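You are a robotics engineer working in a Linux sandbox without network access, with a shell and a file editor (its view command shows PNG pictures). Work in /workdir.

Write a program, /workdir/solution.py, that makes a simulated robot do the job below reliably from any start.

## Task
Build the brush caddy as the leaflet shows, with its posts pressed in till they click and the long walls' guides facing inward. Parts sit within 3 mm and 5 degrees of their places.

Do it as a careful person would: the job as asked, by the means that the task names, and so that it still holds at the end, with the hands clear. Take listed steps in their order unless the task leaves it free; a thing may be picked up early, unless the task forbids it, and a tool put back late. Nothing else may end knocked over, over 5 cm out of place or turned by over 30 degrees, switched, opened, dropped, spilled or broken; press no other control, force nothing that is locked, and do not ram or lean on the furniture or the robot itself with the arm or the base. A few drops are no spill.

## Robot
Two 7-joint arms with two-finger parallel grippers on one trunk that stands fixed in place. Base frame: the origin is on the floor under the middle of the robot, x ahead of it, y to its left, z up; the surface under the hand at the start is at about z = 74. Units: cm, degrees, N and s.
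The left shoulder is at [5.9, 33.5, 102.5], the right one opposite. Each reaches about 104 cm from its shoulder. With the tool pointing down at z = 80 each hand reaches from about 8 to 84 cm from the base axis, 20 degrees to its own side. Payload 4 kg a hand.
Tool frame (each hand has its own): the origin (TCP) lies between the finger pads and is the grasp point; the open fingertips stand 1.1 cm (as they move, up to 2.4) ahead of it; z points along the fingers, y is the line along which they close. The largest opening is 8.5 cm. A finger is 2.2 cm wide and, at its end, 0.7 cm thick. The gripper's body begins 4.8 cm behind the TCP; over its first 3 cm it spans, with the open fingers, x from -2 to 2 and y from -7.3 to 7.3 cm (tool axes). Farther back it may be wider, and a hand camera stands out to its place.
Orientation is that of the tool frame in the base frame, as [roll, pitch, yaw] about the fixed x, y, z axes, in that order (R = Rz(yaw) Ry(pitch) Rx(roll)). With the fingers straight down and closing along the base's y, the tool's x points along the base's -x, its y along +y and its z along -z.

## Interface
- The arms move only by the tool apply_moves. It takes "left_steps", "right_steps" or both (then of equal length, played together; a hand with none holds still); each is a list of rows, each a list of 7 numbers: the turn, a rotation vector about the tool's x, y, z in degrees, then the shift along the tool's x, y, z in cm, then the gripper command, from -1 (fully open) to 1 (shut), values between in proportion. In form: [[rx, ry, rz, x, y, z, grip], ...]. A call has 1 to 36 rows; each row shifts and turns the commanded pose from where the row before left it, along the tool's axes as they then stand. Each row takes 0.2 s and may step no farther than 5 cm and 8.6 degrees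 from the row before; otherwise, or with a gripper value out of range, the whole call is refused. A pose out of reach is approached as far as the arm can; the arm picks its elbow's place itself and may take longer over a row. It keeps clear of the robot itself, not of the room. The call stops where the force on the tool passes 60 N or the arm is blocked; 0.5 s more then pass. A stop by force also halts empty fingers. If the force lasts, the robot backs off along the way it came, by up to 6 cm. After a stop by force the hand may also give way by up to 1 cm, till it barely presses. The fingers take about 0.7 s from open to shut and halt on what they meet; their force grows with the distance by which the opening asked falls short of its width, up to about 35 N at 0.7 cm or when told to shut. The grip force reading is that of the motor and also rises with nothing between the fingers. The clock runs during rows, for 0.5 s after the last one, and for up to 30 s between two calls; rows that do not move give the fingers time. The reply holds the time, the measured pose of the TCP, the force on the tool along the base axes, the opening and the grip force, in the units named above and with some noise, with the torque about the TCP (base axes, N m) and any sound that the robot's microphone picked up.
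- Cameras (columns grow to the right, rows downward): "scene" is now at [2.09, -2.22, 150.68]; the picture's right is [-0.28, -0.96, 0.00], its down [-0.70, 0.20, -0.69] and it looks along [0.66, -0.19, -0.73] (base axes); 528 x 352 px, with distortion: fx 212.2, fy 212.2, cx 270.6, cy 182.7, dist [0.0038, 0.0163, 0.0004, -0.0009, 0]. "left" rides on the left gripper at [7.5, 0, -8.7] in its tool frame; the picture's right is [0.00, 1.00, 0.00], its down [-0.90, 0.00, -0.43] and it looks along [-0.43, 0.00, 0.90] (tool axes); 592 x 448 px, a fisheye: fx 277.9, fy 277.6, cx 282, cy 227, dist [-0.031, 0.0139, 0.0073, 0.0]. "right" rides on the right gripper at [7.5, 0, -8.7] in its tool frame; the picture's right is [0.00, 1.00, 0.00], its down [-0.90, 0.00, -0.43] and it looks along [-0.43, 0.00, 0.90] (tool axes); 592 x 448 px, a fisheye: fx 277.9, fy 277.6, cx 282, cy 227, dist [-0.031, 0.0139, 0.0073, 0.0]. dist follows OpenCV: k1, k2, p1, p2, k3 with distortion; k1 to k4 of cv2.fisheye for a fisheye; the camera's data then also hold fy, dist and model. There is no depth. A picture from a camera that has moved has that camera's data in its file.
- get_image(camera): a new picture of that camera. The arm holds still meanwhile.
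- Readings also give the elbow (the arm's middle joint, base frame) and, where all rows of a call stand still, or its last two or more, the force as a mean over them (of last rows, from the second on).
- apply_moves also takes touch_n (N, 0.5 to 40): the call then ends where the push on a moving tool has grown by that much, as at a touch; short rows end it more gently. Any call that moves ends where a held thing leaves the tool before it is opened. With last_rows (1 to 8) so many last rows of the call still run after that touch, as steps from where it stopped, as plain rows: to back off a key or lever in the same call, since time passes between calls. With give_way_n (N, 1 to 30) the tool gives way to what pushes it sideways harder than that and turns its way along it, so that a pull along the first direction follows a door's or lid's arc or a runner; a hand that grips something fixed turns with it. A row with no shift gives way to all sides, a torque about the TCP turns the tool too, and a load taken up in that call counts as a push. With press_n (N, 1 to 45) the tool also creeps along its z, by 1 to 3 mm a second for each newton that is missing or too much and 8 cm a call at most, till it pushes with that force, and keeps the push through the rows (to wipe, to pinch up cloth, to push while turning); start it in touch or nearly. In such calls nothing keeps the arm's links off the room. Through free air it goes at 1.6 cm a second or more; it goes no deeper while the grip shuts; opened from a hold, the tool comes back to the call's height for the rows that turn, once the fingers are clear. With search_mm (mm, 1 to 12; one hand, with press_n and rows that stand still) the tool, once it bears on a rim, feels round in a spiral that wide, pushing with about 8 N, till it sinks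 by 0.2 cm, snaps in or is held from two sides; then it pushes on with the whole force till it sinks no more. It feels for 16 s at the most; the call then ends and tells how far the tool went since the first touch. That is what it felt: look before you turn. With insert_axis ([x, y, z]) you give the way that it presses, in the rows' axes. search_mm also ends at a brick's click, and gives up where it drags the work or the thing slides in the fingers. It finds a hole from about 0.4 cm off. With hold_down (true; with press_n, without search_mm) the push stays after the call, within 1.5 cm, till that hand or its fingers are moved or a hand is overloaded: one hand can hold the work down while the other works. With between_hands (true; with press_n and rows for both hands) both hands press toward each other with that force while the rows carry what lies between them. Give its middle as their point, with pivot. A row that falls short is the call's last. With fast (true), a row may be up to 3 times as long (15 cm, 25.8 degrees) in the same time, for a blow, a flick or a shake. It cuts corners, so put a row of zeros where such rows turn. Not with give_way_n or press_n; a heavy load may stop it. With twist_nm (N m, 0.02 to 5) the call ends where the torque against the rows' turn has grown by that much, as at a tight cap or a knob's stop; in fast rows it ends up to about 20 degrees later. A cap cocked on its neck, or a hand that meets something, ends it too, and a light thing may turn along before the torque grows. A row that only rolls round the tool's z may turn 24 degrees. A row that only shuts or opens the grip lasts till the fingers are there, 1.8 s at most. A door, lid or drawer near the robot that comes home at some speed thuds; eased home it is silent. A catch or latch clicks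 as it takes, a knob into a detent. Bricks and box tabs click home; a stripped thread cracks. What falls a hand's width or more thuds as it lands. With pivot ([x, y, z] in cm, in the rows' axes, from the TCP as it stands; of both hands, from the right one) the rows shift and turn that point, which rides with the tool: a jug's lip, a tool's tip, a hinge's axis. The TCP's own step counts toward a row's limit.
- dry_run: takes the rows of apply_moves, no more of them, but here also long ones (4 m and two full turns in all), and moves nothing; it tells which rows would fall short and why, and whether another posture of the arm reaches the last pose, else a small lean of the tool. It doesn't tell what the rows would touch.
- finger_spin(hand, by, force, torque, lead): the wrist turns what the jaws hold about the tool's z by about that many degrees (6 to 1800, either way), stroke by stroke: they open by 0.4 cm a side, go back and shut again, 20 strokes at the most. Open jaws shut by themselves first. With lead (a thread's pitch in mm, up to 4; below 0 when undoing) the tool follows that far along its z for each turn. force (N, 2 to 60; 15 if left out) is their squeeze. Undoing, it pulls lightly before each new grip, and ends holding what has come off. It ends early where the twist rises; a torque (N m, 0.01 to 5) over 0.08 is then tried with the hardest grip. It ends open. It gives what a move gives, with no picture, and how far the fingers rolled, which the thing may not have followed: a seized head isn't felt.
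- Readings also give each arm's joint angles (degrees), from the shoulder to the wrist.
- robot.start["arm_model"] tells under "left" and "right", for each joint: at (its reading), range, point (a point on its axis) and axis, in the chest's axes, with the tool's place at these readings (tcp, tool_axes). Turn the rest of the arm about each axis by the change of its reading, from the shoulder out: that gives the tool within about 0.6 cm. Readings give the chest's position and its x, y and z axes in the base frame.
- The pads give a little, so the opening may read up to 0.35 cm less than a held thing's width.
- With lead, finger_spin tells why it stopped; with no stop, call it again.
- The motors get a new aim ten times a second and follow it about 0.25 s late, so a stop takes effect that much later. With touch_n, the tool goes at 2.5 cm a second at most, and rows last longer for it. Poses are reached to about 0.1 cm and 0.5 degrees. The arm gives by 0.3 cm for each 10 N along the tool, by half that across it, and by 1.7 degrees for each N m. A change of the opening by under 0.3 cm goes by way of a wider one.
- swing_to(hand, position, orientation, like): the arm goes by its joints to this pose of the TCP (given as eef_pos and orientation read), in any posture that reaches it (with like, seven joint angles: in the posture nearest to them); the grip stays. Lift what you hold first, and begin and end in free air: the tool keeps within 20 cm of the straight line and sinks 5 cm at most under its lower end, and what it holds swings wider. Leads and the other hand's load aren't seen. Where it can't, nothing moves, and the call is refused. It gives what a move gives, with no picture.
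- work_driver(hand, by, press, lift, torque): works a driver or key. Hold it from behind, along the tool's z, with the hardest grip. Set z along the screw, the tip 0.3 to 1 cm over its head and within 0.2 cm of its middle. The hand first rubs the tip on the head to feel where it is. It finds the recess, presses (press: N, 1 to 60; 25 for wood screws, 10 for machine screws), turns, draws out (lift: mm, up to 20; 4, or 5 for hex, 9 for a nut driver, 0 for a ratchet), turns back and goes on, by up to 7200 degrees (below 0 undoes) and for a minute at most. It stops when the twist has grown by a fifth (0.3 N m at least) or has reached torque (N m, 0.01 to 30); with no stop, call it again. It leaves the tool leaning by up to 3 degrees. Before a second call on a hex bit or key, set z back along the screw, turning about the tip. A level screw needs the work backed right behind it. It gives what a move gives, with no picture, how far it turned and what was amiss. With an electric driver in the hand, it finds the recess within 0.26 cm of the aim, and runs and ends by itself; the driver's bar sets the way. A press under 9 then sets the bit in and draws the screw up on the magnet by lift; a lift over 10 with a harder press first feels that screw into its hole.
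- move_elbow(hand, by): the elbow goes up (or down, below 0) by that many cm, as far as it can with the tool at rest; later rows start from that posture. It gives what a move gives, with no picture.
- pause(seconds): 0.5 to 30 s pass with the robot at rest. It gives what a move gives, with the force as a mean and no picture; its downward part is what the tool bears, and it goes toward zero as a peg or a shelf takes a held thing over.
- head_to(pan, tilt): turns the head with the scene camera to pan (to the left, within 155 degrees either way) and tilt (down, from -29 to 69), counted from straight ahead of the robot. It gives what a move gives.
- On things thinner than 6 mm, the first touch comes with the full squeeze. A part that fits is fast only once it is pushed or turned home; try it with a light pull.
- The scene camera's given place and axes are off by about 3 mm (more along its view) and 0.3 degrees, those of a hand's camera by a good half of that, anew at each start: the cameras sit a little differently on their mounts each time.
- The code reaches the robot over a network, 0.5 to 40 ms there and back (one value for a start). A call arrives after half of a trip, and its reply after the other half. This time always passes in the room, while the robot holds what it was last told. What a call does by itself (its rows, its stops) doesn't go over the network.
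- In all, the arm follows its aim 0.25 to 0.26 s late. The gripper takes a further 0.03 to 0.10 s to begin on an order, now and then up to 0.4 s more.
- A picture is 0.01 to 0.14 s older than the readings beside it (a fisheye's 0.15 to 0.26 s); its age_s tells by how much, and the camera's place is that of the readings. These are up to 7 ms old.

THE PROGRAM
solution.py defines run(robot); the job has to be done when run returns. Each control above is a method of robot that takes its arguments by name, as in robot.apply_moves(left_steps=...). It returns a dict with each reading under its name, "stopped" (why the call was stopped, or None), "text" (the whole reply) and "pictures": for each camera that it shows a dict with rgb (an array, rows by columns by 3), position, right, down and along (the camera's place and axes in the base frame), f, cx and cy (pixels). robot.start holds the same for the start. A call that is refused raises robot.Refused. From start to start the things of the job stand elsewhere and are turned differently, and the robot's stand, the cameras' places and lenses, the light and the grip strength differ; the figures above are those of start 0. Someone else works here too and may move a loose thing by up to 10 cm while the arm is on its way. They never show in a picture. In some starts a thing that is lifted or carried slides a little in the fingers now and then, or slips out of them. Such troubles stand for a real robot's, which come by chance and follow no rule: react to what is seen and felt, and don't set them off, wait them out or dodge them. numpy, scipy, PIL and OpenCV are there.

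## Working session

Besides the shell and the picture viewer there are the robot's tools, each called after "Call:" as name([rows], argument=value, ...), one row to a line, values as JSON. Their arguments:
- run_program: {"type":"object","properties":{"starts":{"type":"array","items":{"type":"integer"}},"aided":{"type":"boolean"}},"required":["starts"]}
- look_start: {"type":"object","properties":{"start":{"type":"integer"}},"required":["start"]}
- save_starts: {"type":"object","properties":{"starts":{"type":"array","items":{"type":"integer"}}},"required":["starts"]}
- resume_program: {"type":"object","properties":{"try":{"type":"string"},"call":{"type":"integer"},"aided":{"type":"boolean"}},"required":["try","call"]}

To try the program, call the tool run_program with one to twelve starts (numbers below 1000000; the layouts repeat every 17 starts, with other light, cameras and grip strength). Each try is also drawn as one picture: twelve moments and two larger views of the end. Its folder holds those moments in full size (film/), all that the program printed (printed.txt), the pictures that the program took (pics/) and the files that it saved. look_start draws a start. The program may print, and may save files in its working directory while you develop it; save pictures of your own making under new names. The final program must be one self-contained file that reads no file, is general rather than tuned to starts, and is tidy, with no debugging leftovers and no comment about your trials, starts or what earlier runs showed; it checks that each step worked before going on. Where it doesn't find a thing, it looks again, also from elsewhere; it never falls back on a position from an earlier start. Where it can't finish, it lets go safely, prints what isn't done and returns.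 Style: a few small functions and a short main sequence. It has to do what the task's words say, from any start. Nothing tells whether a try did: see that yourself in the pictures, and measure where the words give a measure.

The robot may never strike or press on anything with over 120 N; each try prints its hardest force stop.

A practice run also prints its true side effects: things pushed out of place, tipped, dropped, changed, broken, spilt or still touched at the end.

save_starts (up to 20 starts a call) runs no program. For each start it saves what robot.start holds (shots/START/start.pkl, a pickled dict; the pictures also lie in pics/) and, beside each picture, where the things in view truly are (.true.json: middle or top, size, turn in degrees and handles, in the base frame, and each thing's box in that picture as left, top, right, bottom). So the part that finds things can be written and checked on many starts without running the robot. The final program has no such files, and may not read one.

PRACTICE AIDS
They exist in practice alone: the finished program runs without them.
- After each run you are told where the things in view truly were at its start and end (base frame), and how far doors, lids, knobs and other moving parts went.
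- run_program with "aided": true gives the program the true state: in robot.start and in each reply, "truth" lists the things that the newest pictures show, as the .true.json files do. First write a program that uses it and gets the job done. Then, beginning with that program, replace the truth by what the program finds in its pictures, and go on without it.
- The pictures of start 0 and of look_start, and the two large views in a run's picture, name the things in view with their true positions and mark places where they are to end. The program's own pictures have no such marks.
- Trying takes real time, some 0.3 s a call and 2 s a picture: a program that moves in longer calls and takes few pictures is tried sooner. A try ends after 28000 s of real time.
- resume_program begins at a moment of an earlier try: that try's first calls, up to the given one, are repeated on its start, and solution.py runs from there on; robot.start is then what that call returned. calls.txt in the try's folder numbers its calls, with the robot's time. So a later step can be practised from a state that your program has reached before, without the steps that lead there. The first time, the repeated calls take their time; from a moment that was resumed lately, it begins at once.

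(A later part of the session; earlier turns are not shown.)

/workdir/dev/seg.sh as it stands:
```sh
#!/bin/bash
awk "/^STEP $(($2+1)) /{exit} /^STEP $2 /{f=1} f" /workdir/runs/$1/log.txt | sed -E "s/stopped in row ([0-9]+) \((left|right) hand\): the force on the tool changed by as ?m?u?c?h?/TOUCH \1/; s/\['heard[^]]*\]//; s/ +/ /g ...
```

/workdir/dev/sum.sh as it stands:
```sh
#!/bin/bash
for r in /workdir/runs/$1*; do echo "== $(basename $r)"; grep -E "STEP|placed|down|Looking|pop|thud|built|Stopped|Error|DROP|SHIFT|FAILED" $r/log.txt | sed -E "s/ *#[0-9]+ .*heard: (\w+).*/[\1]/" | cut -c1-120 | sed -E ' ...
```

```bash
cd /workdir; for s in 1 14; do echo "=== $s"; grep -v '^   look\|^   #' runs/030_start$s/log.txt | sed -n '/STEP 2/,$p' | grep -v '^  fit\|^  best base\|^  best top\|^  best divider\|^  best long' | cut -c1-170 | head -70; done
```

```text
=== 1
STEP 2 post after call 152
  best post 1 True 0.79 [ 57.21 -32.54  75.6    0.    -0.    -5.2 ] [0.79] 0.0
  grip right [-0.   -0.    7.83  0.   -0.   90.  ] 2.0 [  52.66    1.07   51.26 -108.12]
DROP 6 7
Looking again, since the post slipped out.
  best post 1 True 0.91 [ 56.06 -44.53  75.6    0.    -0.    -5.07] [0.   0.87] 0.5
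  best post 1 False 0.04 [ 55.36 -16.62  88.32  -0.1   -0.1   -6.6 ] [0.   0.05] 0.3
  search post 1 False [ 55.36 -16.62  88.32  -0.1   -0.1   -6.6 ] 5.0
  near post True 0.87 [ 55.18 -15.85  77.   179.47  76.93 175.19] 82.9
  near post True 0.85 [  55.18  -15.86   77.   -178.5    76.98  177.34] 197.4
placed False
  best post 1 False 0.16 [  55.18  -15.86   77.   -178.5    76.98  177.34] [0.16] 0.1
Looking again, since the post is not where it was.
  best post 1 True 0.91 [ 56.07 -44.54  75.6    0.    -0.    -5.1 ] [0.   0.89] 0.5
  best post 1 True 0.92 [  55.14  -15.83   77.   -178.5    76.98  177.05] [0.79 0.8 ] 0.3
  near post True 0.87 [ 55.17 -15.85  77.02 177.11  76.79 172.77] 113.2
placed False
  best post 1 False 0.24 [ 55.17 -15.85  77.02 177.11  76.79 172.77] [0.24] 0.1
Looking again, since the post is not where it was.
  best post 1 True 0.89 [ 56.07 -44.54  75.6    0.    -0.    -5.16] [0.   0.88] 0.6
  best post 1 True 0.91 [ 55.15 -15.81  77.02 177.11  76.79 172.5 ] [0.8  0.79] 0.3
  near post True 0.87 [ 55.18 -15.85  77.05 178.69  76.66 174.47] 100.3
placed False
  best post 1 False 0.17 [ 55.18 -15.85  77.05 178.69  76.66 174.47] [0.17] 0.1
Looking again, since the post is not where it was.
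  best post 1 True 0.88 [ 56.05 -44.54  75.6    0.    -0.    -5.28] [0.   0.87] 0.4
  best post 1 True 0.91 [ 55.13 -15.85  77.05 178.69  76.66 174.3 ] [0.81 0.8 ] 0.2
  near post True 0.86 [ 55.16 -15.86  77.02 178.02  76.84 173.8 ] 95.9
placed False
  best post 1 False 0.3 [ 55.16 -15.86  77.02 178.02  76.84 173.8 ] [0.3] 0.0
Looking again, since the post is not where it was.
  best post 1 True 0.87 [ 56.06 -44.53  75.6   -0.    -0.    -5.25] [0.   0.87] 0.5
  best post 1 True 0.9 [ 55.14 -15.82  77.02 178.02  76.84 173.57] [0.77 0.79] 0.3
  near post True 0.86 [ 55.17 -15.85  77.04 178.47  76.7  174.27] 116.0
placed False
  best post 1 False 0.24 [ 55.17 -15.85  77.04 178.47  76.7  174.27] [0.24] 0.1
Looking again, since the post is not where it was.
Stopped, since the post could not be set in. Not set in: post, post, post, long wall, long wall, end wall, end wall, divider, top rim
=== 14
STEP 2 post after call 231
  best post 1 True 0.76 [ 60.52 -22.82  75.6    0.    -0.     3.23] [0.76] 0.0
  grip right [ 0.    0.13  8.01  0.   12.   90.  ] 2.0 [  58.04   17.62   62.8  -119.65]
DROP 14 15
Looking again, since the post slipped out.
  best post 1 True 0.9 [ 61.21 -34.78  75.6   -0.    -0.     3.12] [0.62 0.84] 0.4
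  best post 1 False 0.05 [69.02 -4.32 88.59 -0.2   0.1  88.98] [0.07 0.  ] 0.3
  search post 1 False [69.02 -4.32 88.59 -0.2   0.1  88.98] 4.5
  near post True 0.74 [ 69.4   -3.59  77.41 -14.15  86.86 123.09] 56.3
  near post True 0.75 [ 69.41  -3.59  77.41  51.61 -88.8  -95.84] 83.3
placed False
  best post 1 False 0.0 [ 69.41  -3.59  77.41  51.61 -88.8  -95.84] [0.] 0.0
Looking again, since the post is not where it was.
  best post 1 True 0.93 [ 61.22 -34.78  75.6   -0.    -0.     3.31] [0.6  0.77] 0.6
  best post 1 True 0.86 [ 69.43  -3.58  77.41  51.61 -88.8  -95.94] [0.64 0.67] 0.3
  near post True 0.73 [ 69.44  -3.57  77.37 -86.43  -0.82  46.78] 56.8
placed False
  best post 1 False 0.0 [ 69.44  -3.57  77.37 -86.43  -0.82  46.78] [0.] 0.0
Looking again, since the post is not where it was.
  best post 1 True 0.92 [ 61.24 -34.78  75.6    0.    -0.     3.34] [0.62 0.77] 0.5
  best post 1 True 0.77 [ 69.44  -3.59  77.37 -86.43  -0.82  46.78] [0.65 0.63] 0.3
  near post True 0.72 [ 69.45  -3.58  77.35   4.38 -85.26 -46.44] 58.3
placed False
  best post 1 False 0.0 [ 69.45  -3.58  77.35   4.38 -85.26 -46.44] [0.] 0.0
Looking again, since the post is not where it was.
  best post 1 True 0.91 [ 61.25 -34.77  75.6   -0.    -0.     3.47] [0.62 0.8 ] 0.6
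  best post 1 True 0.75 [ 69.44  -3.59  77.35   4.38 -85.26 -46.15] [0.58 0.7 ] 0.3
  near post True 0.78 [ 69.48  -3.59  77.33 -58.53  87.55  77.87] 52.6
placed False
  best post 1 False 0.0 [ 69.48  -3.59  77.33 -58.53  87.55  77.87] [0.] 0.0
Looking again, since the post is not where it was.
  best post 1 True 0.92 [ 61.21 -34.77  75.6   -0.    -0.     3.23] [0.6  0.79] 0.4
  best post 1 True 0.82 [ 69.45  -3.6   77.33 -58.53  87.55  77.51] [0.62 0.63] 0.3
  near post True 0.76 [ 69.44  -3.6   77.34 -87.73  -0.51  46.33] 52.6
placed False
  best post 1 False 0.0 [ 69.44  -3.6   77.34 -87.73  -0.51  46.33] [0.] 0.0
Looking again, since the post is not where it was.
Stopped, since the post could not be set in. Not set in: post, post, post, long wall, long wall, end wall, end wall, divider, top rim
```

```bash
cd /workdir; dev/seg.sh 030_start9 2 170 | head -50; echo; echo =======; dev/seg.sh 030_start3 2 170 | head -50
```

```text
STEP 2 post after call 122
 look 19 (#126)
 best post 1 True 0.86 [ 75.43 -15.85 75.6 -0. -0. -6.11] [0.86] 0.1
 grip right [ -0. -0.35 8.29 0. -34. 90. ] 2.0 [ 68.01 0.1 67.76 -88.14]
 #127 t367.8 apply [3] r [75.35, -16.13, 89.49] F[0.4, -0.2, 0.0] w3.72 
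 #128 t369.7 apply [7]  r [75.41, -16.23, 85.86] F[0.1, -0.6, 0.8] w3.72 
 #129 t372.1 apply [9]  r [75.41, -16.14, 84.71] F[0.7, 0.1, -0.3] w3.72 
 #130 t373.8 apply [6]  r [75.33, -16.21, 83.85] F[0.7, 0.1, -0.1] w3.72 
 #131 t374.9 apply [1] r [75.34, -16.22, 83.86] F[0.6, -0.1, -0.6] w1.98 
 #132 t376.1 apply [3] r [75.41, -16.28, 86.46] F[-0.3, -0.2, 0.6] w1.98 
 #133 t377.6 apply [4] r [75.19, -16.38, 96.29] F[-1.0, 0.0, 0.0] w1.98 
DROP 7 8
 #134 t380.2 apply [8] r [62.12, 0.32, 96.76] F[-0.5, -0.5, 0.1] w3.49 {'heard': 'thud'} 
Looking again, since the post slipped out.
 #135 t388.0 apply [36, 36] l [42.44, 22.85, 108.17] F[0.0, 0.4, 1.3] w8.49 r [42.41, -22.84, 108.06] F[0.2, 0.0, 0.5] w8.55 {'heard': 'thud'} 
 look 20 (#139)
 best post 1 True 0.9 [ 74.1 -27.91 75.6 -0. -0. -6.19] [0.89 0.85] 0.5
 best post 1 False 0.08 [62.14 0.69 88.5 0. -0.17 0.49] [0.07 0.06] 0.3
 search post 1 False [62.14 0.69 88.5 0. -0.17 0.49] 4.8
 look 24 (#154)
 fit post 1 [62.99 0.39 87.75 0.88 -1.38 0.21] moved [ 0.84 -0.31 -0.76 0.88 -1.22 -0.27] [0.17 0.2 0.04 0.16 0. 0. 0.25 0.06 0.09 0.02 0.25 0.17]
 fit post 1 [ 88.07 -31.66 78.28 -53.27 1.83 87.92] moved [-1.44 -1.27 -0.4 -3.73 -1.9 4.25] [0.05 0.08 0. 0.35 0. 0.34 0. 0.05 0. 0.41 0. 0. ]
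 fit post 1 [ 81.75 -26.75 83.18 127.25 1.7 83.07] moved [ 2.79 0.57 1.06 -3.15 -1.81 -1.12] [0.42 0.26 0. 0.33 0. 0.5 0.26 0.17 0. 0.3 0.37 0. ]
 fit post 1 [ 81.89 -27.33 82.34 163.4 -43.7 3.46] moved [ 0.28 -1.87 1.48 -7.03 0.19 6.17] [0.34 0.14 0. 0.33 0. 0.46 0.33 0.23 0. 0.39 0.27 0. ]
 fit post 1 [ 87.92 -28.4 76.03 -10.45 -38.73 5.84] moved [ 0.32 1.91 -1.27 0.91 3.97 -3.52] [0.47 0.39 0. 0.3 0. 0.34 0.52 0.11 0. 0.32 0.4 0. ]
 fit post 1 [ 82.29 -29.9 82.99 176.31 -39.57 9.13] moved [ 0.58 0.42 1.57 3.78 -3.28 1.38] [0.18 0.26 0. 0.28 0. 0.24 0.29 0.24 0. 0.44 0.24 0. ]
 fit post 1 [ 87.85 -30.72 76.27 1.02 -34.73 6.67] moved [-0.09 -0.98 -1.29 7. 8.18 -3.16] [0.21 0.27 0. 0.23 0. 0.34 0. 0.4 0. 0.29 0. 0. ]
 fit post 1 [ 87.06 40.74 75.97 93.69 -1.8 171.4 ] moved [-0.51 -0.69 1.8 -5.4 -7.81 -2.22] [0.37 0.26 0.26 0. 0.25 0. 0.34 0. 0. 0. 0. 0.16]
 fit post 1 [ 88.24 49.06 75.62 -87.28 -5.09 172.64] moved [-1.56 -0.32 -1.08 -6.48 6.23 -0.86] [0.21 0.21 0.19 0. 0.22 0. 0.16 0. 0. 0. 0. 0. ]
 fit post 1 [ 87.01 40.53 76. 92.33 3.02 172.75] moved [-0.35 -0.71 1.66 -6.9 -8.04 -1.72] [0.33 0.21 0.28 0. 0.2 0. 0.3 0. 0. 0. 0. 0.09]
 fit post 1 [ 88.25 49.07 75.62 -88.23 0.64 173.63] moved [-1.67 -0.31 -1.14 -7.63 6.93 -0.52] [0.24 0.24 0.2 0. 0.22 0. 0.2 0. 0. 0. 0. 0. ]
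 fit post 1 [ 87.59 40.12 75.6 30.01 -87.75 -122.08] moved [-0.51 0.96 0.82 -1.74 5.9 -1.51] [0.31 0.19 0.26 0. 0.24 0. 0.24 0. 0. 0. 0. 0.16]
 fit post 1 [ 88.42 49.07 75.85 -124.66 -88.37 -152.34] moved [ 0.37 -1.72 -0.74 -6.68 -4.83 1.58] [0.27 0.27 0.21 0. 0.25 0. 0.19 0. 0. 0. 0. 0. ]
 fit post 1 [ 83.22 -3.03 79.44 119.54 57.54 36.83] moved [ -1.34 0.87 -0.94 2.88 10.13 -15.17] [0.32 0. 0.25 0.21 0.19 0.2 0.4 0. 0.44 0.12 0.24 0.34]
 fit post 1 [ 85.56 -13.79 77.57 -85.02 45.51 14.15] moved [-0.13 -0.97 -1.16 -3.57 -0.66 -0.64] [0. 0. 0.26 0.1 0.43 0.23 0.24 0. 0.05 0.17 0.16 0.08]
 fit post 1 [ 85.98 -12.72 75.47 70.04 -15.26 -157.95] moved [-1.13 0.08 -0.02 -2.69 10. 13.11] [0.04 0. 0.35 0.18 0.66 0.13 0.4 0. 0.15 0.3 0.18 0.26]
 fit post 1 [ 82.41 -3.31 80.02 -110.17 5.82 -164.39] moved [ 1.47 -1.76 -1.59 -5.41 -10.36 8.79] [0.27 0. 0.26 0.2 0.19 0.24 0.33 0. 0.31 0.22 0.22 0.2 ]
 fit post 1 [ 83.05 -3.14 79.97 -108.92 16.81 -174.03] moved [-0.28 -2.26 -1.01 -9.57 -1.01 3.95] [0.29 0. 0.33 0.24 0.09 0.27 0.4 0. 0.33 0.19 0.19 0.28]
 fit post 1 [ 84.98 -11.39 77.04 70.82 12.59 -166.37] moved [ -0.68 0.58 1.21 -11.49 7.23 1.99] [0.28 0. 0.25 0.17 0.25 0.19 0.43 0. 0.5 0.24 0.14 0.14]
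 fit post 1 [ 68.69 -23.24 76.68 96.87 -69.68 157.06] moved [ -0.23 -0.1 1.07 0.72 12.47 -10.81] [0.17 0.31 0. 0.05 0. 0.25 0.16 0.32 0.15 0. 0.14 0.12]
 fit post 1 [ 70.55 -15.95 76.06 -86.14 -62.66 163.21] moved [ 1.13 0.68 0.53 2.73 -14.1 18.27] [0.24 0.4 0. 0.18 0. 0.31 0.29 0.2 0.36 0. 0.26 0.28]
 fit post 1 [ 70.74 -16.06 76.16 -89.19 17.99 165.41] moved [ 0.79 -1.28 0.4 -13.89 -5. 12.67] [0.21 0.26 0. 0.2 0. 0.32 0.29 0.14 0.33 0. 0.18 0.16]
 fit post 1 [ 68.4 -24.6 76.32 91.31 19.26 164.79] moved [ -0.14 -0.7 0.01 -13.32 4.17 -13.87] [0.28 0.32 0. 0.26 0. 0.34 0.28 0.14 0.34 0. 0.12 0.25]
 fit post 1 [ 70.78 -15.93 76.24 -89.25 16.09 164.57] moved [ 0.81 -1.49 0.31 -14.96 -3.26 12.38] [0.2 0.24 0. 0.23 0. 0.35 0.25 0.16 0.34 0. 0.11 0.21]
 fit post 1 [ 68.38 -23.92 76.69 89.68 14.38 164.12] moved [ 0.24 -0.26 0.55 -15.9 3.16 -10.6 ] [0.27 0.13 0. 0.15 0. 0.27 0.27 0.16 0.22 0. 0.08 0.09]
 fit post 1 [ 87.16 -27.66 76.49 -5.02 -30.28 -0.7 ] moved [-0.25 0.66 0.92 1.71 9.1 -4.21] [0.48 0.29 0. 0.33 0. 0.27 0.56 0.07 0. 0.02 0.43 0. ]
 fit post 1 [ 81.76 -25.56 84.77 124.76 5.33 87.08] moved [ 1.14 1.21 -1.09 -2.73 1.1 -5.29] [0.71 0.28 0. 0.02 0. 0.49 0.45 0. 0. 0.24 0. 0. ]
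 fit post 1 [ 82.71 -26.38 82.43 168.59 -40.36 -2.95] moved [ 0.7 -1.02 0.26 0.9 -4.39 3.81] [0.49 0.29 0. 0.38 0. 0.39 0.51 0.19 0. 0.33 0.19 0. ]
 fit post 1 [ 70.17 -15.8 76.47 -92.21 -45.68 173.81] moved [ 0.56 0.17 -0.05 2.6 -5.98 17.01] [0.4 0.49 0. 0.13 0. 0.25 0.35 0.32 0.55 0. 0.14 0.23]
 fit post 1 [ 87.47 41.19 75.62 94.94 -0.25 170.12] moved [-0.35 -0.31 0.52 1.23 -1.39 -1.45] [0.4 0.24 0.31 0. 0.29 0. 0.35 0. 0. 0. 0. 0. ]

=======
STEP 2 post after call 130
 look 23 (#133)
 best post 1 True 0.8 [ 74. -32.9 75.6 -0. -0. -0.34] [0.8] 0.0
 grip right [-0. -0. 7.83 0. -0. 90. ] 2.0 [ 69.12 0.51 77.43 -95.39]
 #134 t344.3 apply [3] r [73.99, -33.11, 88.78] F[-0.7, 0.0, -0.9] w3.74 
 #135 t346.3 apply [7]  r [73.97, -32.86, 85.59] F[0.0, -0.4, -1.1] w3.74 
 #136 t348.4 apply [8]  r [73.98, -32.83, 84.52] F[-0.2, -0.4, 0.4] w3.74 
 #137 t351.3 apply [8]  r [73.99, -32.87, 83.41] F[0.4, -0.3, 0.0] w3.74 
 #138 t352.4 apply [1] r [73.99, -32.87, 83.42] F[-0.3, -0.6, -0.2] w1.99 
 #139 t353.5 apply [3] r [73.94, -32.88, 85.8] F[1.5, 0.2, -0.3] w1.99 
 #140 t354.8 apply [4] r [73.88, -32.85, 96.1] F[0.5, 1.1, -0.8] w1.99 
DROP 7 8
 #141 t357.1 apply [8] r [57.22, -17.68, 96.11] F[-0.7, -0.3, -0.6] w3.53 {'heard': 'thud'} 
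Looking again, since the post slipped out.
 #142 t364.9 apply [36, 36] l [42.51, 22.88, 108.2] F[0.5, 0.5, -0.1] w8.5 r [42.25, -23.03, 108.19] F[0.3, -0.2, 0.0] w8.49 {'heard': 'thud'} 
 look 24 (#146)
 best post 1 True 0.84 [ 73.93 -44.89 75.6 -0. -0. -0.44] [0.27 0.71] 0.6
 best post 1 False 0.09 [ 57.24 -17.71 88.29 -0.1 -0.1 17.7 ] [0.05 0.06] 0.3
 search post 1 False [ 57.24 -17.71 88.29 -0.1 -0.1 17.7 ] 4.9
 look 28 (#161)
 fit post 1 [ 57.37 -17.29 87.98 -3.74 -1.82 20.5 ] moved [ 0.25 0.36 -0.31 -3.59 -1.81 2.74] [0.14 0.02 0. 0.25 0. 0.22 0. 0. 0.03 0.01 0.06 0. 0.16 0.03]
 fit post 1 [ 80.33 -30.24 82.41 -143.22 -26.65 -65.2 ] moved [ 0.19 -0.11 -1.03 3.06 -2.09 3.87] [0.46 0.35 0. 0.13 0. 0.26 0. 0.27 0.26 0.15 0. 0.31 0.17 0.1 ]
 fit post 1 [ 86.7 -31.05 75.95 35.75 -29.85 -60.2 ] moved [0.03 0.59 0.93 4.49 1.92 1.55] [0.43 0.46 0. 0.14 0. 0.08 0. 0.27 0.27 0.31 0. 0.32 0.17 0.11]
 fit post 1 [ 81.14 -30.19 82.21 -154.15 30.43 -155.17] moved [-0.55 -0.69 -0.47 -1.46 6.74 4.73] [0.26 0.28 0. 0.17 0. 0.2 0. 0.28 0.3 0.27 0.17 0.33 0.21 0.09]
 fit post 1 [ 86.52 -31.81 75.96 32.1 35.39 -146.51] moved [-0.02 0.56 1.08 0.16 1.1 -0.78] [0.47 0.28 0. 0.17 0. 0.46 0. 0.31 0.32 0.23 0.11 0.25 0.23 0.13]
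 fit post 1 [ 81.63 -29.88 81.69 137.28 12.53 76.39] moved [-0.45 0.83 0.58 4.93 -2.84 10.52] [0.42 0.24 0. 0.34 0. 0.14 0. 0.37 0.46 0.58 0.13 0.16 0.18 0.13]
 fit post 1 [ 86.8 -32.93 75.65 -41.6 16.89 78.49] moved [-1.18 0.05 -0.02 5.8 4.45 -6.03] [0.39 0.18 0. 0.36 0. 0.12 0. 0.33 0.25 0.42 0. 0.27 0.22 0.28]
 fit post 1 [ 87.46 34.68 75.7 112.99 -86.12 -20.9 ] moved [-0.95 -0.81 1.46 1.76 7.21 -3.56] [0.14 0.24 0.12 0. 0.11 0. 0.26 0.32 0. 0.16 0. 0. 0. 0. ]
 fit post 1 [ 86.4 26.52 75.16 -62.92 -88.95 -39.2 ] moved [ -0.26 -0.25 -0.61 -12.21 -8.03 -0.23] [0.26 0.25 0.14 0. 0.04 0. 0.32 0.05 0. 0. 0. 0. 0. 0. ]
 fit post 1 [ 87.81 35.46 75.06 -120.46 86.24 156.67] moved [ 1.47 1.18 1.12 -6.66 -5.83 -4.13] [0.24 0.24 0.25 0. 0.28 0. 0.22 0.27 0. 0.17 0. 0. 0. 0. ]
 fit post 1 [87. 26.53 74.48 -0.34 86.08 79.87] moved [ 0.87 -0.34 -1.05 9.99 3.67 -0.7 ] [0.26 0.27 0.14 0. 0.06 0. 0.32 0.04 0. 0.02 0. 0. 0. 0. ]
 fit post 1 [87.71 34.67 75.59 90.64 0.95 -0.35] moved [ 1.07 -0.48 1.8 -1.91 0.31 -2.6 ] [0.14 0.22 0.13 0. 0.11 0. 0.26 0.27 0. 0.17 0. 0. 0. 0. ]
 fit post 1 [ 86.09 26.63 75.25 -90.77 -2.77 -15.24] moved [-0.46 0.42 -0.86 -3.86 14.48 -1.35] [0.26 0.26 0.15 0. 0. 0. 0.3 0.09 0. 0. 0. 0. 0. 0. ]
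 fit post 1 [ 81.06 -15.51 81.97 163.34 -37.67 41.27] moved [-0.33 1.25 1.01 1.86 2.85 1.51] [0.17 0.33 0.14 0.15 0. 0.22 0.15 0. 0. 0.18 0. 0.02 0.37 0.18]
 fit post 1 [ 86.59 -14.17 75.44 -19.36 -37.07 41.63] moved [ 0.11 -1.14 -0.66 -0.62 -2.34 -1.1 ] [0.21 0.32 0.12 0.16 0. 0.24 0.16 0. 0. 0.22 0. 0.02 0.43 0.31]
 fit post 1 [ 80.81 -14.5 83.24 -154.51 -22.54 -42.09] moved [ 0.87 -0.62 0.41 -5.7 -3.45 -5.14] [0.28 0.19 0.18 0.22 0. 0.32 0.21 0. 0. 0.07 0. 0.05 0.17 0.21]
 fit post 1 [ 85.81 -13.91 75.89 28.08 -23.11 -48.88] moved [ 0.62 -0.31 -0.27 -5.75 -0.14 -0.03] [0.23 0.28 0.17 0.09 0. 0.39 0.2 0. 0. 0.12 0. 0.07 0.17 0.3 ]
 fit post 1 [ 88.06 -7.21 79.12 -108.8 -53.73 175.65] moved [ 0.52 -2.37 -0.87 -9.75 -2.06 -8.2 ] [0.51 0.41 0.18 0.36 0. 0.33 0.37 0. 0. 0.16 0. 0.28 0.17 0.28]
 fit post 1 [ 85.27 -15.3 77.36 69.11 -51.17 178.66] moved [ 0.17 0.88 1.26 -9.66 4.51 6.19] [0.43 0.27 0.21 0.23 0. 0.3 0.22 0. 0. 0.17 0. 0.15 0.12 0.25]
 fit post 1 [ 82.61 -29.76 81.05 137.09 13.94 69.75] moved [ 0.47 0.31 1.02 1.33 -5.42 3.78] [0.42 0.39 0. 0.48 0. 0.17 0. 0.33 0.42 0.2 0. 0.46 0.31 0.14]
 fit post 1 [ 86.59 -31.91 76.02 33.96 34.66 -145.02] moved [-0.04 0.12 -0.03 1.01 0.05 1.43] [0.43 0.3 0. 0.18 0. 0.37 0. 0.31 0.37 0.19 0.12 0.28 0.19 0.19]
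 fit post 1 [ 86.17 -32.66 75.87 -43.11 19.46 70.79] moved [ 0.07 0.33 0.64 0.89 6.82 -3.68] [0.39 0.34 0. 0.13 0. 0.14 0. 0.35 0.31 0.34 0. 0.34 0.3 0.18]
 fit post 1 [ 88.11 -7.24 78.94 -107.82 -57.15 175.22] moved [-0.18 0.05 0.04 0.62 1.31 -3.17] [0.52 0.42 0.2 0.25 0. 0.34 0.32 0. 0. 0.17 0. 0.41 0.15 0.3 ]
 fit post 1 [ 86.95 -30.72 75.82 36.08 -29.73 -55.98] moved [-0.21 0.29 -0.25 2.43 2.25 2.89] [0.39 0.34 0. 0.25 0. 0.28 0. 0.36 0.39 0.13 0.08 0.27 0.08 0.12]
 fit post 1 [ 80.37 -30.32 82.27 -143.44 -29.5 -64.28] moved [ 0.02 0.09 0.13 0.21 1.8 -2.35] [0.5 0.34 0. 0.18 0. 0.03 0. 0.28 0.24 0.22 0.02 0.34 0.18 0.11]
 near post True 0.42 [ 82.76 -29.03 80.92 -136.04 -17.91 -113.47] 65.8
 look 34 (#180)
 fit post 1 [ 82.75 -28.99 80.89 -135.7 -18.07 -113.13] moved [-0.03 0.04 -0. 0.45 -0.11 -0.35] [0.49 0.38 0. 0.52 0. 0.09 0. 0.35 0.36 0.01 0. 0.49 0.21 0.21 0.4 0.43]
 fit post 1 [ 81.07 -30.77 82.24 -146.49 -19.48 -74.79] moved [ 0.89 -0.18 -0.54 -2.95 -3.37 0.93] [0.37 0.23 0. 0.22 0. 0.14 0. 0.23 0.34 0.32 0.06 0.4 0.22 0.18 0.38 0.
 fit post 1 [ 86.4 -31.43 75.39 35.27 -15.67 -76.74] moved [ 0.01 -0.05 0.89 -1.87 5.36 -4.69] [0.3 0.32 0. 0.19 0. 0.22 0. 0.22 0.34 0.23 0.12 0.41 0.26 0.13 0.37 0.34]
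```

```bash
cd /workdir; dev/sum.sh 030; dev/seg.sh 030_start14 1 170 | grep -v "best post 1 True 0.9" | head -120
```

```text
== 030_start1
|0 d0.35 T |1 DROP 5 7 [thud] Looking again, since the post slipped out. F d0.78 d0.07 T |2 DROP 6 7 [thud] Looking again, since the post slipped out. F Looking again, since the post is not where it was. F Looking again, since the post is not where it was. F Looking again, since the post is not where it was. F Looking again, since the post is not where it was. F Looking again, since the post is not where it was. Stopped, since the post could not be set in. Not set in: post, post, post, long wall, long wall, end wall, end wall, div 
== 030_start14
|0 [thud] Looking again, since the drain grate slipped out. F Looking again, since the base is not where it was. F d0.25 T |1 DROP 31 36 [thud] Looking again, since the post slipped out. F d0.95 d0.28 T |2 DROP 14 15 [thud] Looking again, since the post slipped out. F Looking again, since the post is not where it was. F Looking again, since the post is not where it was. F Looking again, since the post is not where it was. F Looking again, since the post is not where it was. F Looking again, since the post is not where it was. Stopped, since the post could not be set in. Not set in: post, post, post, long wall, long wall, end wall, end wall, div 
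== 030_start16
|0 d0.42 T |1 DROP 3 6 [thud] Looking again, since the post slipped out. F d0.32 T |2 DROP 7 8 [thud] Looking again, since the post slipped out. F d0.06 T |3 DROP 25 30 [thud] Looking again, since the post slipped out. F d0.13 T |4 DROP 23 28 [thud] Looking again, since the post slipped out. F Looking again, since the post was not gripped. F Looking again, since the post was not gripped. F Looking again, since the post was not gripped. F Looking again, since the post was not gripped. F d0.11 T 
== 030_start3
|0 d2.21 T |1 DROP 3 6 [thud] Looking again, since the post slipped out. F d0.1 T |2 DROP 7 8 [thud] Looking again, since the post slipped out. [thud] Looking again, since the post was not found. Looking again, since the post was not found. Looking again, since the post was not found. Looking again, since the post was not found. Looking again, since the post was not found. Stopped, since the post could not be set in. Not set in: post, post, post, long wall, long wall, end wall, end wall, div 
== 030_start9
|0 d0.43 T |1 DROP 3 6 [thud] Looking again, since the post slipped out. F d0.05 T |2 DROP 7 8 [thud] Looking again, since the post slipped out. [thud] Looking again, since the post was not found. F Looking again, since the post is not where it was. F Looking again, since the post is not where it was. F Looking again, since the post is not where it was. F Looking again, since the post is not where it was. Stopped, since the post could not be set in. Not set in: post, post, post, long wall, long wall, end wall, end wall, div 
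STEP 1 post after call 142
 look 30 (#146)
 best post 1 True 0.87 [ 60.19 -16.8 75.6 0. -0. 3.04] [0.87] 0.1
 grip right [ -0. -0.26 8.17 0. -24. 90. ] 2.0 [ 55.92 4.05 51.87 -82.78]
 #147 t358.1 apply [3] r [60.32, -17.1, 89.12] F[0.0, -0.6, 0.5] w3.63 
 #148 t360.1 apply [7]  r [60.22, -17.01, 85.89] F[-0.6, -0.5, -0.2] w3.63 
 #149 t362.2 apply [8]  r [60.37, -16.9, 84.68] F[0.4, 0.5, 1.0] w3.63 
 #150 t364.2 apply [7]  r [60.12, -16.97, 83.86] F[-0.4, -0.8, 0.4] w3.63 
 #151 t365.1 apply [1] r [60.12, -16.98, 83.85] F[1.3, 0.3, -0.2] w2.0 
 #152 t366.2 apply [3] r [59.93, -16.93, 86.38] F[-0.8, 0.2, -1.1] w2.0 
 #153 t367.6 apply [4] r [59.97, -17.13, 96.63] F[0.2, -0.1, -0.6] w2.0 
DROP 31 36
 #154 t375.4 apply [36] r [67.82, 2.22, 100.48] F[-0.6, 0.8, -0.4] w3.51 {'heard': 'thud'} 
Looking again, since the post slipped out.
 look 31 (#159)
 best post 1 False 0.03 [ 67.96 2.76 92.25 -0.74 3.86 -97.44] [0. 0.] 0.2
 search post 1 False [ 67.96 2.76 92.25 -0.74 3.86 -97.44] 4.0
 look 35 (#174)
 fit post 1 [ 68.23 1.6 91.11 -4.84 0.2 -95.56] moved [ 1.19 0.44 -1.05 -4.16 -3.75 1.7 ] [0. 0. 0. 0.09 0. 0. 0.07 0.11 0.07 0.39]
 fit post 1 [ 77.98 -25.87 75.41 13.71 39.3 161.12] moved [ 0.16 0.35 0.34 0.83 -2.02 -2.67] [0.4 0.23 0. 0.33 0. 0.28 0.28 0. 0.49 0.42]
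 fit post 1 [ 73.05 -23.04 82.52 -169.35 37.17 167.89] moved [-0.3 -1.33 -0.38 -6.54 2.84 -2.85] [0.37 0.25 0. 0.24 0. 0.23 0.35 0. 0.31 0.34]
 fit post 1 [ 73.98 -22.4 82.14 -156.86 32.02 -178.65] moved [-0.69 -0.73 0.07 -3.67 5.69 0.35] [0.31 0.15 0. 0.43 0. 0.29 0.33 0. 0.52 0.36]
 fit post 1 [ 78.39 -25.9 75.14 28.79 29.8 -177.59] moved [ 0.24 0.23 0. 1.34 -7.23 1.74] [0.26 0.21 0. 0.38 0. 0.22 0.34 0. 0.59 0.26]
 fit post 1 [ 74.81 -20.37 81.31 169.8 -40.34 -27.69] moved [ 0.41 -1.08 -0.4 -0. -5.93 -2.37] [0.24 0.28 0. 0.31 0. 0.21 0.33 0. 0.36 0.48]
 fit post 1 [ 78.98 -24.47 75.24 -9.04 -42.78 -29.9 ] moved [-0.12 0.87 0.99 -0.38 3.8 0.35] [0.32 0.14 0. 0.38 0. 0.19 0.3 0. 0.51 0.29]
 fit post 1 [ 71.18 11.62 74.95 38.42 73.4 -79.68] moved [-0.55 -0.23 -0.2 -3.1 14.6 -2.74] [0.66 0.84 0.71 0.73 0.68 0. 0.75 0.83 0.68 0.67]
 fit post 1 [ 66.97 3.93 76.82 -140.46 74.69 -77.93] moved [ 1.86 -0.25 0.58 -3.68 -15.9 3.14] [0.79 0.82 0.7 0.69 0.71 0. 0.81 0.83 0.8 0.78]
 fit post 1 [ 67. 3.9 76.76 -101.5 -10.73 -26.04] moved [-0.15 0.4 0.15 5.98 -1.48 18.81] [0.78 0.83 0.68 0.69 0.69 0. 0.81 0.84 0.78 0.78]
 fit post 1 [ 71.02 11.6 74.83 75.42 -24.92 -22.62] moved [-0.4 0.43 -0.01 4.11 1.02 -4.23] [0.67 0.54 0.59 0.26 0.65 0. 0.75 0.38 0.5 0.55]
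 fit post 1 [ 66.99 3.9 76.77 -101.56 -9.81 -26.27] moved [ 0.03 0.21 0.22 3.94 -2.22 5.93] [0.78 0.83 0.68 0.69 0.71 0. 0.81 0.85 0.79 0.79]
 fit post 1 [ 71.17 11.62 74.96 77.85 -10.24 -26.42] moved [-0.27 0.37 -0.16 3.32 2.01 -5.54] [0.66 0.84 0.71 0.73 0.64 0. 0.75 0.83 0.67 0.64]
 fit post 1 [ 79.31 35.87 75.45 -144.35 -86.39 56.61] moved [ 0.4 0.9 0.94 1.94 -0.63 -3.58] [0.38 0.27 0.23 0. 0.3 0. 0.39 0. 0. 0.4 ]
 fit post 1 [ 79.28 44.15 75.28 55.32 -85.09 34.82] moved [ 0.58 -0.91 -0.22 -0.13 0.35 1.55] [0.2 0.27 0.13 0. 0.21 0. 0.25 0. 0. 0.25]
 fit post 1 [ 79.7 35.83 75.25 -97.12 82.83 -1.87] moved [-0.19 -1.05 0.88 -3.03 0.89 -3.1 ] [0.38 0.3 0.22 0. 0.38 0. 0.36 0. 0. 0.29]
 fit post 1 [79.19 44.63 75.21 95.03 79.83 9.48] moved [-0.12 0.89 -0.69 -2.17 0.87 6.07] [0.25 0.32 0.16 0. 0.23 0. 0.29 0. 0. 0.32]
 fit post 1 [ 79.42 35.87 75.48 -142.37 85.92 -49.44] moved [-0.35 -1.05 0.87 -2.46 0.89 -3.59] [0.36 0.25 0.28 0. 0.34 0. 0.34 0. 0. 0.37]
 fit post 1 [ 79.19 44.2 75.41 128.97 89.77 41.95] moved [-0.61 0.87 -0.2 -2.58 2.44 1.21] [0.21 0.34 0.11 0. 0.2 0. 0.22 0. 0. 0.33]
 fit post 1 [ 56.13 -32.92 74.58 -48.72 19.91 87.99] moved [-0.43 0.16 -0.09 -7.71 8.73 -0.71] [0.44 0.39 0. 0.12 0. 0.05 0. 0.18 0. 0.24]
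 fit post 1 [ 49.88 -31.27 79.17 124.84 15.77 87.36] moved [ 0.56 -1.76 1.39 -14.22 -6.44 3.71] [0.25 0.4 0. 0.14 0. 0.09 0. 0.33 0. 0.13]
 fit post 1 [ 50.21 -31.47 78.45 122.92 14.6 86.17] moved [ -0.09 -1.99 2.42 -20.38 -3.46 -12.17] [0.23 0.43 0. 0.17 0. 0.17 0. 0.29 0. 0.13]
 fit post 1 [ 57.67 -33.19 73.76 -57.59 14.18 85.9 ] moved [ -0.27 -1.2 -1.8 -20.83 3.33 11.7 ] [0.11 0.47 0. 0.28 0. 0.1 0. 0.18 0. 0.13]
 fit post 1 [ 47.29 -32.63 76.43 -96.1 -8.98 -86.8 ] moved [ -0.54 -1.04 -0.9 -2.72 1.19 -14.68] [0.14 0.14 0. 0.53 0. 0.33 0. 0.44 0. 0.21]
 fit post 1 [ 56.22 -32.29 75.49 84.21 -8.91 -86.84] moved [-0.3 0.64 0.92 -2.42 -1.18 14.62] [0.14 0.15 0. 0.46 0. 0.33 0. 0.44 0. 0.21]
 fit post 1 [ 66.99 3.9 76.77 -101.48 -9.46 -26.33] moved [ 0. 0.01 -0. 0.06 -0.01 0.36] [0.78 0.83 0.68 0.69 0.71 0. 0.81 0.86 0.79 0.79]
 fit post 1 [ 66.99 3.9 76.77 -140.05 75.15 -77.33] moved [ 0.06 -0.02 -0. -0.17 -0.45 0.17] [0.79 0.82 0.69 0.7 0.72 0. 0.81 0.85 0.8 0.78]
 fit post 1 [ 66.99 3.9 76.77 -101.48 -9.52 -26.31] moved [-0.01 -0.01 -0. -0.03 0.02 1.23] [0.78 0.83 0.68 0.69 0.71 0. 0.81 0.86 0.79 0.79]
 fit post 1 [ 71.17 11.63 74.97 39.69 74.48 -77.85] moved [-0.02 -0.01 0. -0.49 1.15 -0.28] [0.65 0.84 0.73 0.73 0.64 0. 0.75 0.81 0.67 0.64]
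 fit post 1 [ 71.17 11.63 74.97 77.97 -9.85 -26.48] moved [-0. 0.01 0. 0.11 0.02 -0.39] [0.65 0.84 0.73 0.73 0.64 0. 0.75 0.81 0.67 0.62]
 fit post 1 [ 71.17 11.62 74.96 77.9 -11.06 -26.19] moved [ 0.17 0.08 -0.05 1.36 -0.12 -14.27] [0.66 0.84 0.73 0.73 0.64 0. 0.75 0.83 0.65 0.64]
 near post True 0.88 [ 66.99 3.9 76.77 -101.48 -9.46 -26.33] 46.9
 look 37 (#182)
 fit post 1 [ 66.99 3.91 76.77 -101.48 -9.44 -26.37] moved [-0.01 0. 0.01 -0. 0.04 0.03] [0.78 0.83 0.68 0.69 0.71 0. 0.81 0.86 0.79 0.79 0.8 0.74]
 fit post 1 [ 71.31 11.52 74.78 -71.7 -45.22 137.34] moved [ 0.01 0.11 -0.44 -1.69 -10.47 7.23] [0.33 0.65 0.68 0.38 0.37 0. 0.33 0.62 0.64 0.56 0.58 0.46]
 fit post 1 [ 67.14 3.78 76.51 104.12 -45.33 142.56] moved [-1.94 -0.27 0.69 -2.01 14.04 -8.16] [0.37 0.56 0.69 0.31 0.39 0. 0.32 0.49 0.68 0.56 0.69 0.53]
 fit post 1 [ 66.98 3.92 76.78 141.26 -75.26 101.32] moved [-0.19 0.14 0.02 4.26 4.74 -6.21] [0.78 0.83 0.7 0.69 0.7 0. 0.8 0.86 0.81 0.79 0.8 0.74]
 fit post 1 [ 71.17 11.63 74.96 -38.47 -74.59 100.79] moved [ 0.47 0.54 0.06 3.98 -4.16 6.53] [0.66 0.84 0.73 0.73 0.64 0. 0.75 0.82 0.67 0.64 0.67 0.62]
 fit post 1 [ 66.99 3.91 76.77 101.51 9.98 153.75] moved [-0. -0.26 0.51 -2.45 1.34 11.68] [0.79 0.82 0.7 0.7 0.72 0. 0.8 0.85 0.8 0.78 0.8 0.73]
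 fit post 1 [ 71.17 11.63 74.96 -77.82 10.43 153.58] moved [ 0.16 -0.09 -0.46 -1.73 -1.16 -11.26] [0.66 0.84 0.71 0.73 0.64 0. 0.75 0.83 0.67 0.64 0.68 0.62]
 fit post 1 [ 72.39 -21.02 81.85 135.73 27.96 70.16] moved [-0.07 -0.53 -0.42 2.1 4.26 1.21] [0.48 0.32 0. 0.21 0. 0.4 0.42 0. 0.13 0.34 0.15 0.42]
 fit post 1 [ 76.91 -25.77 76.6 -46.19 24.94 67.36] moved [ 0.44 0.83 1.05 1.57 -4.52 -5.14] [0.44 0.35 0. 0.22 0. 0.28 0.34 0. 0.11 0.34 0.19 0.33]
 fit post 1 [ 73.14 -21.58 82.52 151.35 -38.15 -11.73] moved [ 0.33 0.69 -0.58 -0.73 -7.52 5.1 ] [0.51 0.32 0. 0.44 0. 0.15 0.29 0. 0.21 0.43 0.2 0.24]
 fit post 1 [ 78.36 -26.89 75.05 -20.06 -38.02 -13.37] moved [-0.71 0.23 -0.88 6.79 7.81 -6.73] [0.42 0.29 0. 0.29 0. 0.13 0.28 0. 0.32 0.44 0.36 0.34]
 fit post 1 [ 73.73 -22.35 80.96 157.36 -45.36 4.92] moved [ 0.1 0.51 0.18 8.65 -0.54 8.48] [0.7 0.1 0. 0.33 0. 0.36 0.57 0. 0.22 0.68 0.26 0.74]
 fit post 1 [ 79.86 -25.16 75.17 -22.48 -44.66 7.03] moved [ 0.13 0.94 0.05 10.31 0.36 -6.84] [0.72 0.09 0. 0.32 0. 0.43 0.59 0. 0.26 0.67 0.24 0.7 ]
 fit post 1 [ 79.18 35.72 75.85 121.37 -81.39 150.55] moved [-0.17 1.74 0.33 9.62 5.13 -4.28] [0.32 0.15 0.28 0. 0.27 0. 0.32 0. 0. 0.29 0.09 0.36]
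 fit post 1 [ 78.63 43.96 75.59 2.2 -89.7 85.1 ] moved [ 0.91 -0.05 0.65 5.5 -8.51 -3.79] [0.2 0.28 0.12 0. 0.23 0. 0.2 0. 0. 0.29 0.15 0.33]
 fit post 1 [ 79.38 35.82 75.55 125.99 -85.53 147.28] moved [ 0.52 0.93 0.82 0.56 -1.65 -3.81] [0.38 0.2 0.26 0. 0.35 0. 0.33 0. 0. 0.38 0.06 0.46]
 fit post 1 [ 79.23 44.71 75.13 -85.75 -75.17 178.58] moved [ 0.25 -1.19 -0.72 0.02 0.13 14.96] [0.28 0.29 0.13 0. 0.25 0. 0.26 0. 0. 0.37 0. 0.4 ]
 fit post 1 [ 79.17 35.52 75.82 92.27 6.84 -176.75] moved [-1.34 0.85 0.69 1.57 7.95 -8.95] [0.36 0.17 0.23 0. 0.25 0. 0.39 0. 0. 0.34 0. 0.49]
 fit post 1 [ 78.62 43.95 75.59 -89.78 -5.97 177.08] moved [-0.07 -0.63 -0.05 0.01 -1.99 -4.01] [0.19 0.23 0.14 0. 0.23 0. 0.2 0. 0. 0.34 0.07 0.34]
 fit post 1 [ 72.01 -3.45 74.2 69.92 -4.17 -90.39] moved [ -0.52 -2.58 1.13 -21.18 1.32 2.73] [0.3 0.44 0.2 0.17 0.17 0.15 0.43 0.41 0.15 0.19 0.14 0.4 ]
 fit post 1 [ 63.24 -3.79 76.43 -102.44 -2.49 -92.69] moved [ 0.2 0.18 -0.83 -13.65 0.64 -0.72] [0.48 0.38 0.11 0.1 0.27 0.21 0.38 0.46 0.13 0.38 0.12 0.38]
 fit post 1 [ 69.03 -1.69 76.81 -94.04 -30.95 8.19] moved [ 0.24 0.58 -0.2 4.01 -4.34 -2.63] [0.17 0.4 0.4 0.14 0.14 0. 0.3 0.39 0.29 0.12 0.35 0.14]
 fit post 1 [ 68.52 7.51 75.83 84.07 -27.04 6.67] moved [-0.26 -0.55 -0.05 1.25 3.43 -1.31] [0.11 0.47 0.42 0.25 0.31 0. 0.33 0.36 0.31 0.07 0.41 0.06]
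 fit post 1 [ 70.17 -1.98 76.16 -90.06 6.11 14.76] moved [ 0.92 0.14 0.08 -4.69 -3.05 0.73] [0.18 0.26 0.15 0.29 0.1 0.19 0.21 0.17 0.09 0.17 0.09 0.16]
 fit post 1 [67.86 6.64 76.44 90.48 5.12 8.95] moved [ 0.38 -0.58 0.02 -3.59 -2.69 0.5 ] [0.14 0.31 0.11 0.2 0. 0. 0.35 0.41 0.16 0.12 0.07 0.06]
 fit post 1 [ 66.99 3.91 76.77 140.18 -75.19 102.49] moved [-0.02 0.01 -0. 0.05 0.13 -0.27] [0.78 0.83 0.69 0.69 0.71 0. 0.8 0.86 0.79 0.79 0.8 0.74]
 fit post 1 [ 66.99 3.91 76.77 -101.48 -9.44 -26.37] moved [-0. -0. -0. -0. 0. -0.] [0.78 0.83 0.68 0.69 0.71 0. 0.81 0.86 0.79 0.79 0.8 0.74]
 fit post 1 [ 66.99 3.91 76.77 101.47 9.48 153.63] moved [ 0. 0. 0. -0.02 -0.01 0.51] [0.79 0.82 0.7 0.7 0.72 0. 0.8 0.85 0.8 0.78 0.8 0.73]
 fit post 1 [ 71.17 11.63 74.97 -77.93 9.87 153.47] moved [ 0. -0.01 -0. -0.09 -0.01 -0.58] [0.66 0.84 0.73 0.73 0.64 0. 0.75 0.81 0.67 0.64 0.67 0.63]
 fit post 1 [ 71.17 11.63 74.97 -39.64 -74.49 102.05] moved [ 0. 0. 0. 0.05 -0.13 0.33] [0.66 0.84 0.73 0.73 0.64 0. 0.75 0.81 0.67 0.64 0.67 0.63]
 fit post 1 [ 71.27 11.52 74.8 -78.92 -43.34 145.57] moved [ 0.04 0.01 0.02 -1.47 -5.22 3.31] [0.74 0.67 0.73 0.36 0.57 0. 0.48 0.59 0.51 0.51 0.54 0.48]
 near post True 0.88 [ 66.99 3.91 76.77 -101.48 -9.43 -26.37] 74.1
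placed False
 look 39 (#189)
 best post 1 True 0.71 [ 66.98 3.94 76.77 -101.48 -9.43 -26.75] [0.71] 0.0
 grip left [ 0. -1.59 2.18 180. -78.52 -90. ] 2.0 [ 62.97 -23.51 50.27 85.69]
 #190 t511.5 apply [3] l [67.14, 6.82, 83.25] F[-0.7, -0.4, 0.2] w3.69 
 #191 t513.5 apply [7]  l [67.39, 6.45, 80.09] F[-0.3, 0.3, -0.5] w3.69 
 #192 t515.6 apply [8]  l [67.53, 6.24, 78.95] F[-0.4, 0.2, 0.6] w3.69 
 #193 t517.8 apply [8]  l [67.94, 6.18, 77.83] F[0.5, 0.5, -1.0] w3.69 
 #194 t518.7 apply [1] l [67.94, 6.19, 77.84] F[-0.4, 0.5, 0.7] w2.02 
 #195 t519.9 apply [3] l [67.93, 6.21, 80.54] F[1.0, -0.2, -0.6] w2.02 
 #196 t521.6 apply [6] l [67.84, 6.08, 96.85] F[0.4, 0.0, -0.8] w2.02 
 look 40 (#200)
 best post 21 True 0.8 [ 54.07 3.26 96.88 -55.73 8.06 152.04] [0.73 0.79] 2.2
 grip right [ -0.26 0. 8.17 0. -24. 0. ] 2.0 [46.15 7.44 50.54 19.45]
 #201 t535.1 apply [3] r [47.95, -6.25, 104.27] F[0.2, 0.1, 0.3] w3.71 
 #202 t537.0 apply [7]  r [49.71, -4.23, 102.85] F[-0.4, 0.1, -0.4] w3.71 
 #203 t539.4 apply [9]  r [50.21, -3.37, 102.22] F[-1.2, 0.0, -0.4] w3.71 
 #204 t541.5 apply [8]  r [50.53, -2.55, 101.47] F[0.6, -0.5, 0.5] w3.71 
 #205 t542.7 apply [1] r [50.55, -2.53, 101.55] F[-0.3, -0.2, 0.7] w2.01 
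 #206 t543.6 apply [1] l [53.32, 2.66, 99.2] F[0.2, 0.2, 0.8] w3.74 
 #207 t545.1 apply [4] l [54.52, 5.72, 102.45] F[0.1, 0.6, 0.3] w3.74 
 #208 t546.2 apply [3] l [56.48, 11.2, 107.73] F[-0.1, 0.4, -0.2] w8.48 
 look 41 (#212)
 best post 5 True 0.77 [69.55 3.56 88.14 -0.61 -0.14 -1.04] [0.8 0.63] 0.4
 #213 t556.1 apply [1] r [68.93, 3.49, 96.61] F[-0.7, 0.3, -1.0] w2.01 
 #214 t560.4 apply [19]  r [68.85, 3.59, 87.34] F[-0.3, -0.3, 0.2] w2.01 
 #215 t562.8 apply [9]  r [68.99, 3.61, 86.17] F[0.5, -0.2, 0.4] w2.01 
 #216 t564.7 apply [7]  r [68.83, 3.63, 85.06] F[0.6, 0.1, -0.2] w2.01 
 #217 t566.8 apply [8]  r [68.83, 3.63, 84.78] F[-0.5, 0.1, 0.3] w2.01 TOUCH 7 
down [-0.15 0.01 0.95 -0.15 0.06 -0.07] False
 #218 t568.6 apply [6] r [68.73, 3.63, 96.74] F[-0.4, -0.6, 0.6] w2.01 
 look 42 (#222)
 best post 5 True 0.76 [69.14 3.43 88.16 0.12 -0.33 -0.62] [0.76 0.65] 0.5
 #223 t573.0 apply [1] r [69.06, 3.73, 96.63] F[-0.1, 0.1, -0.4] w2.01 
 #224 t577.3 apply [19]  r [69.21, 3.68, 87.26] F[0.2, 1.3, -0.1] w2.01 
 #225 t579.7 apply [9]  r [69.28, 3.66, 86.01] F[0.6, 0.8, -0.5] w2.01 
 #226 t581.4 apply [6]  r [69.06, 3.67, 85.22] F[0.6, -0.2, 0.2] w2.01 
```

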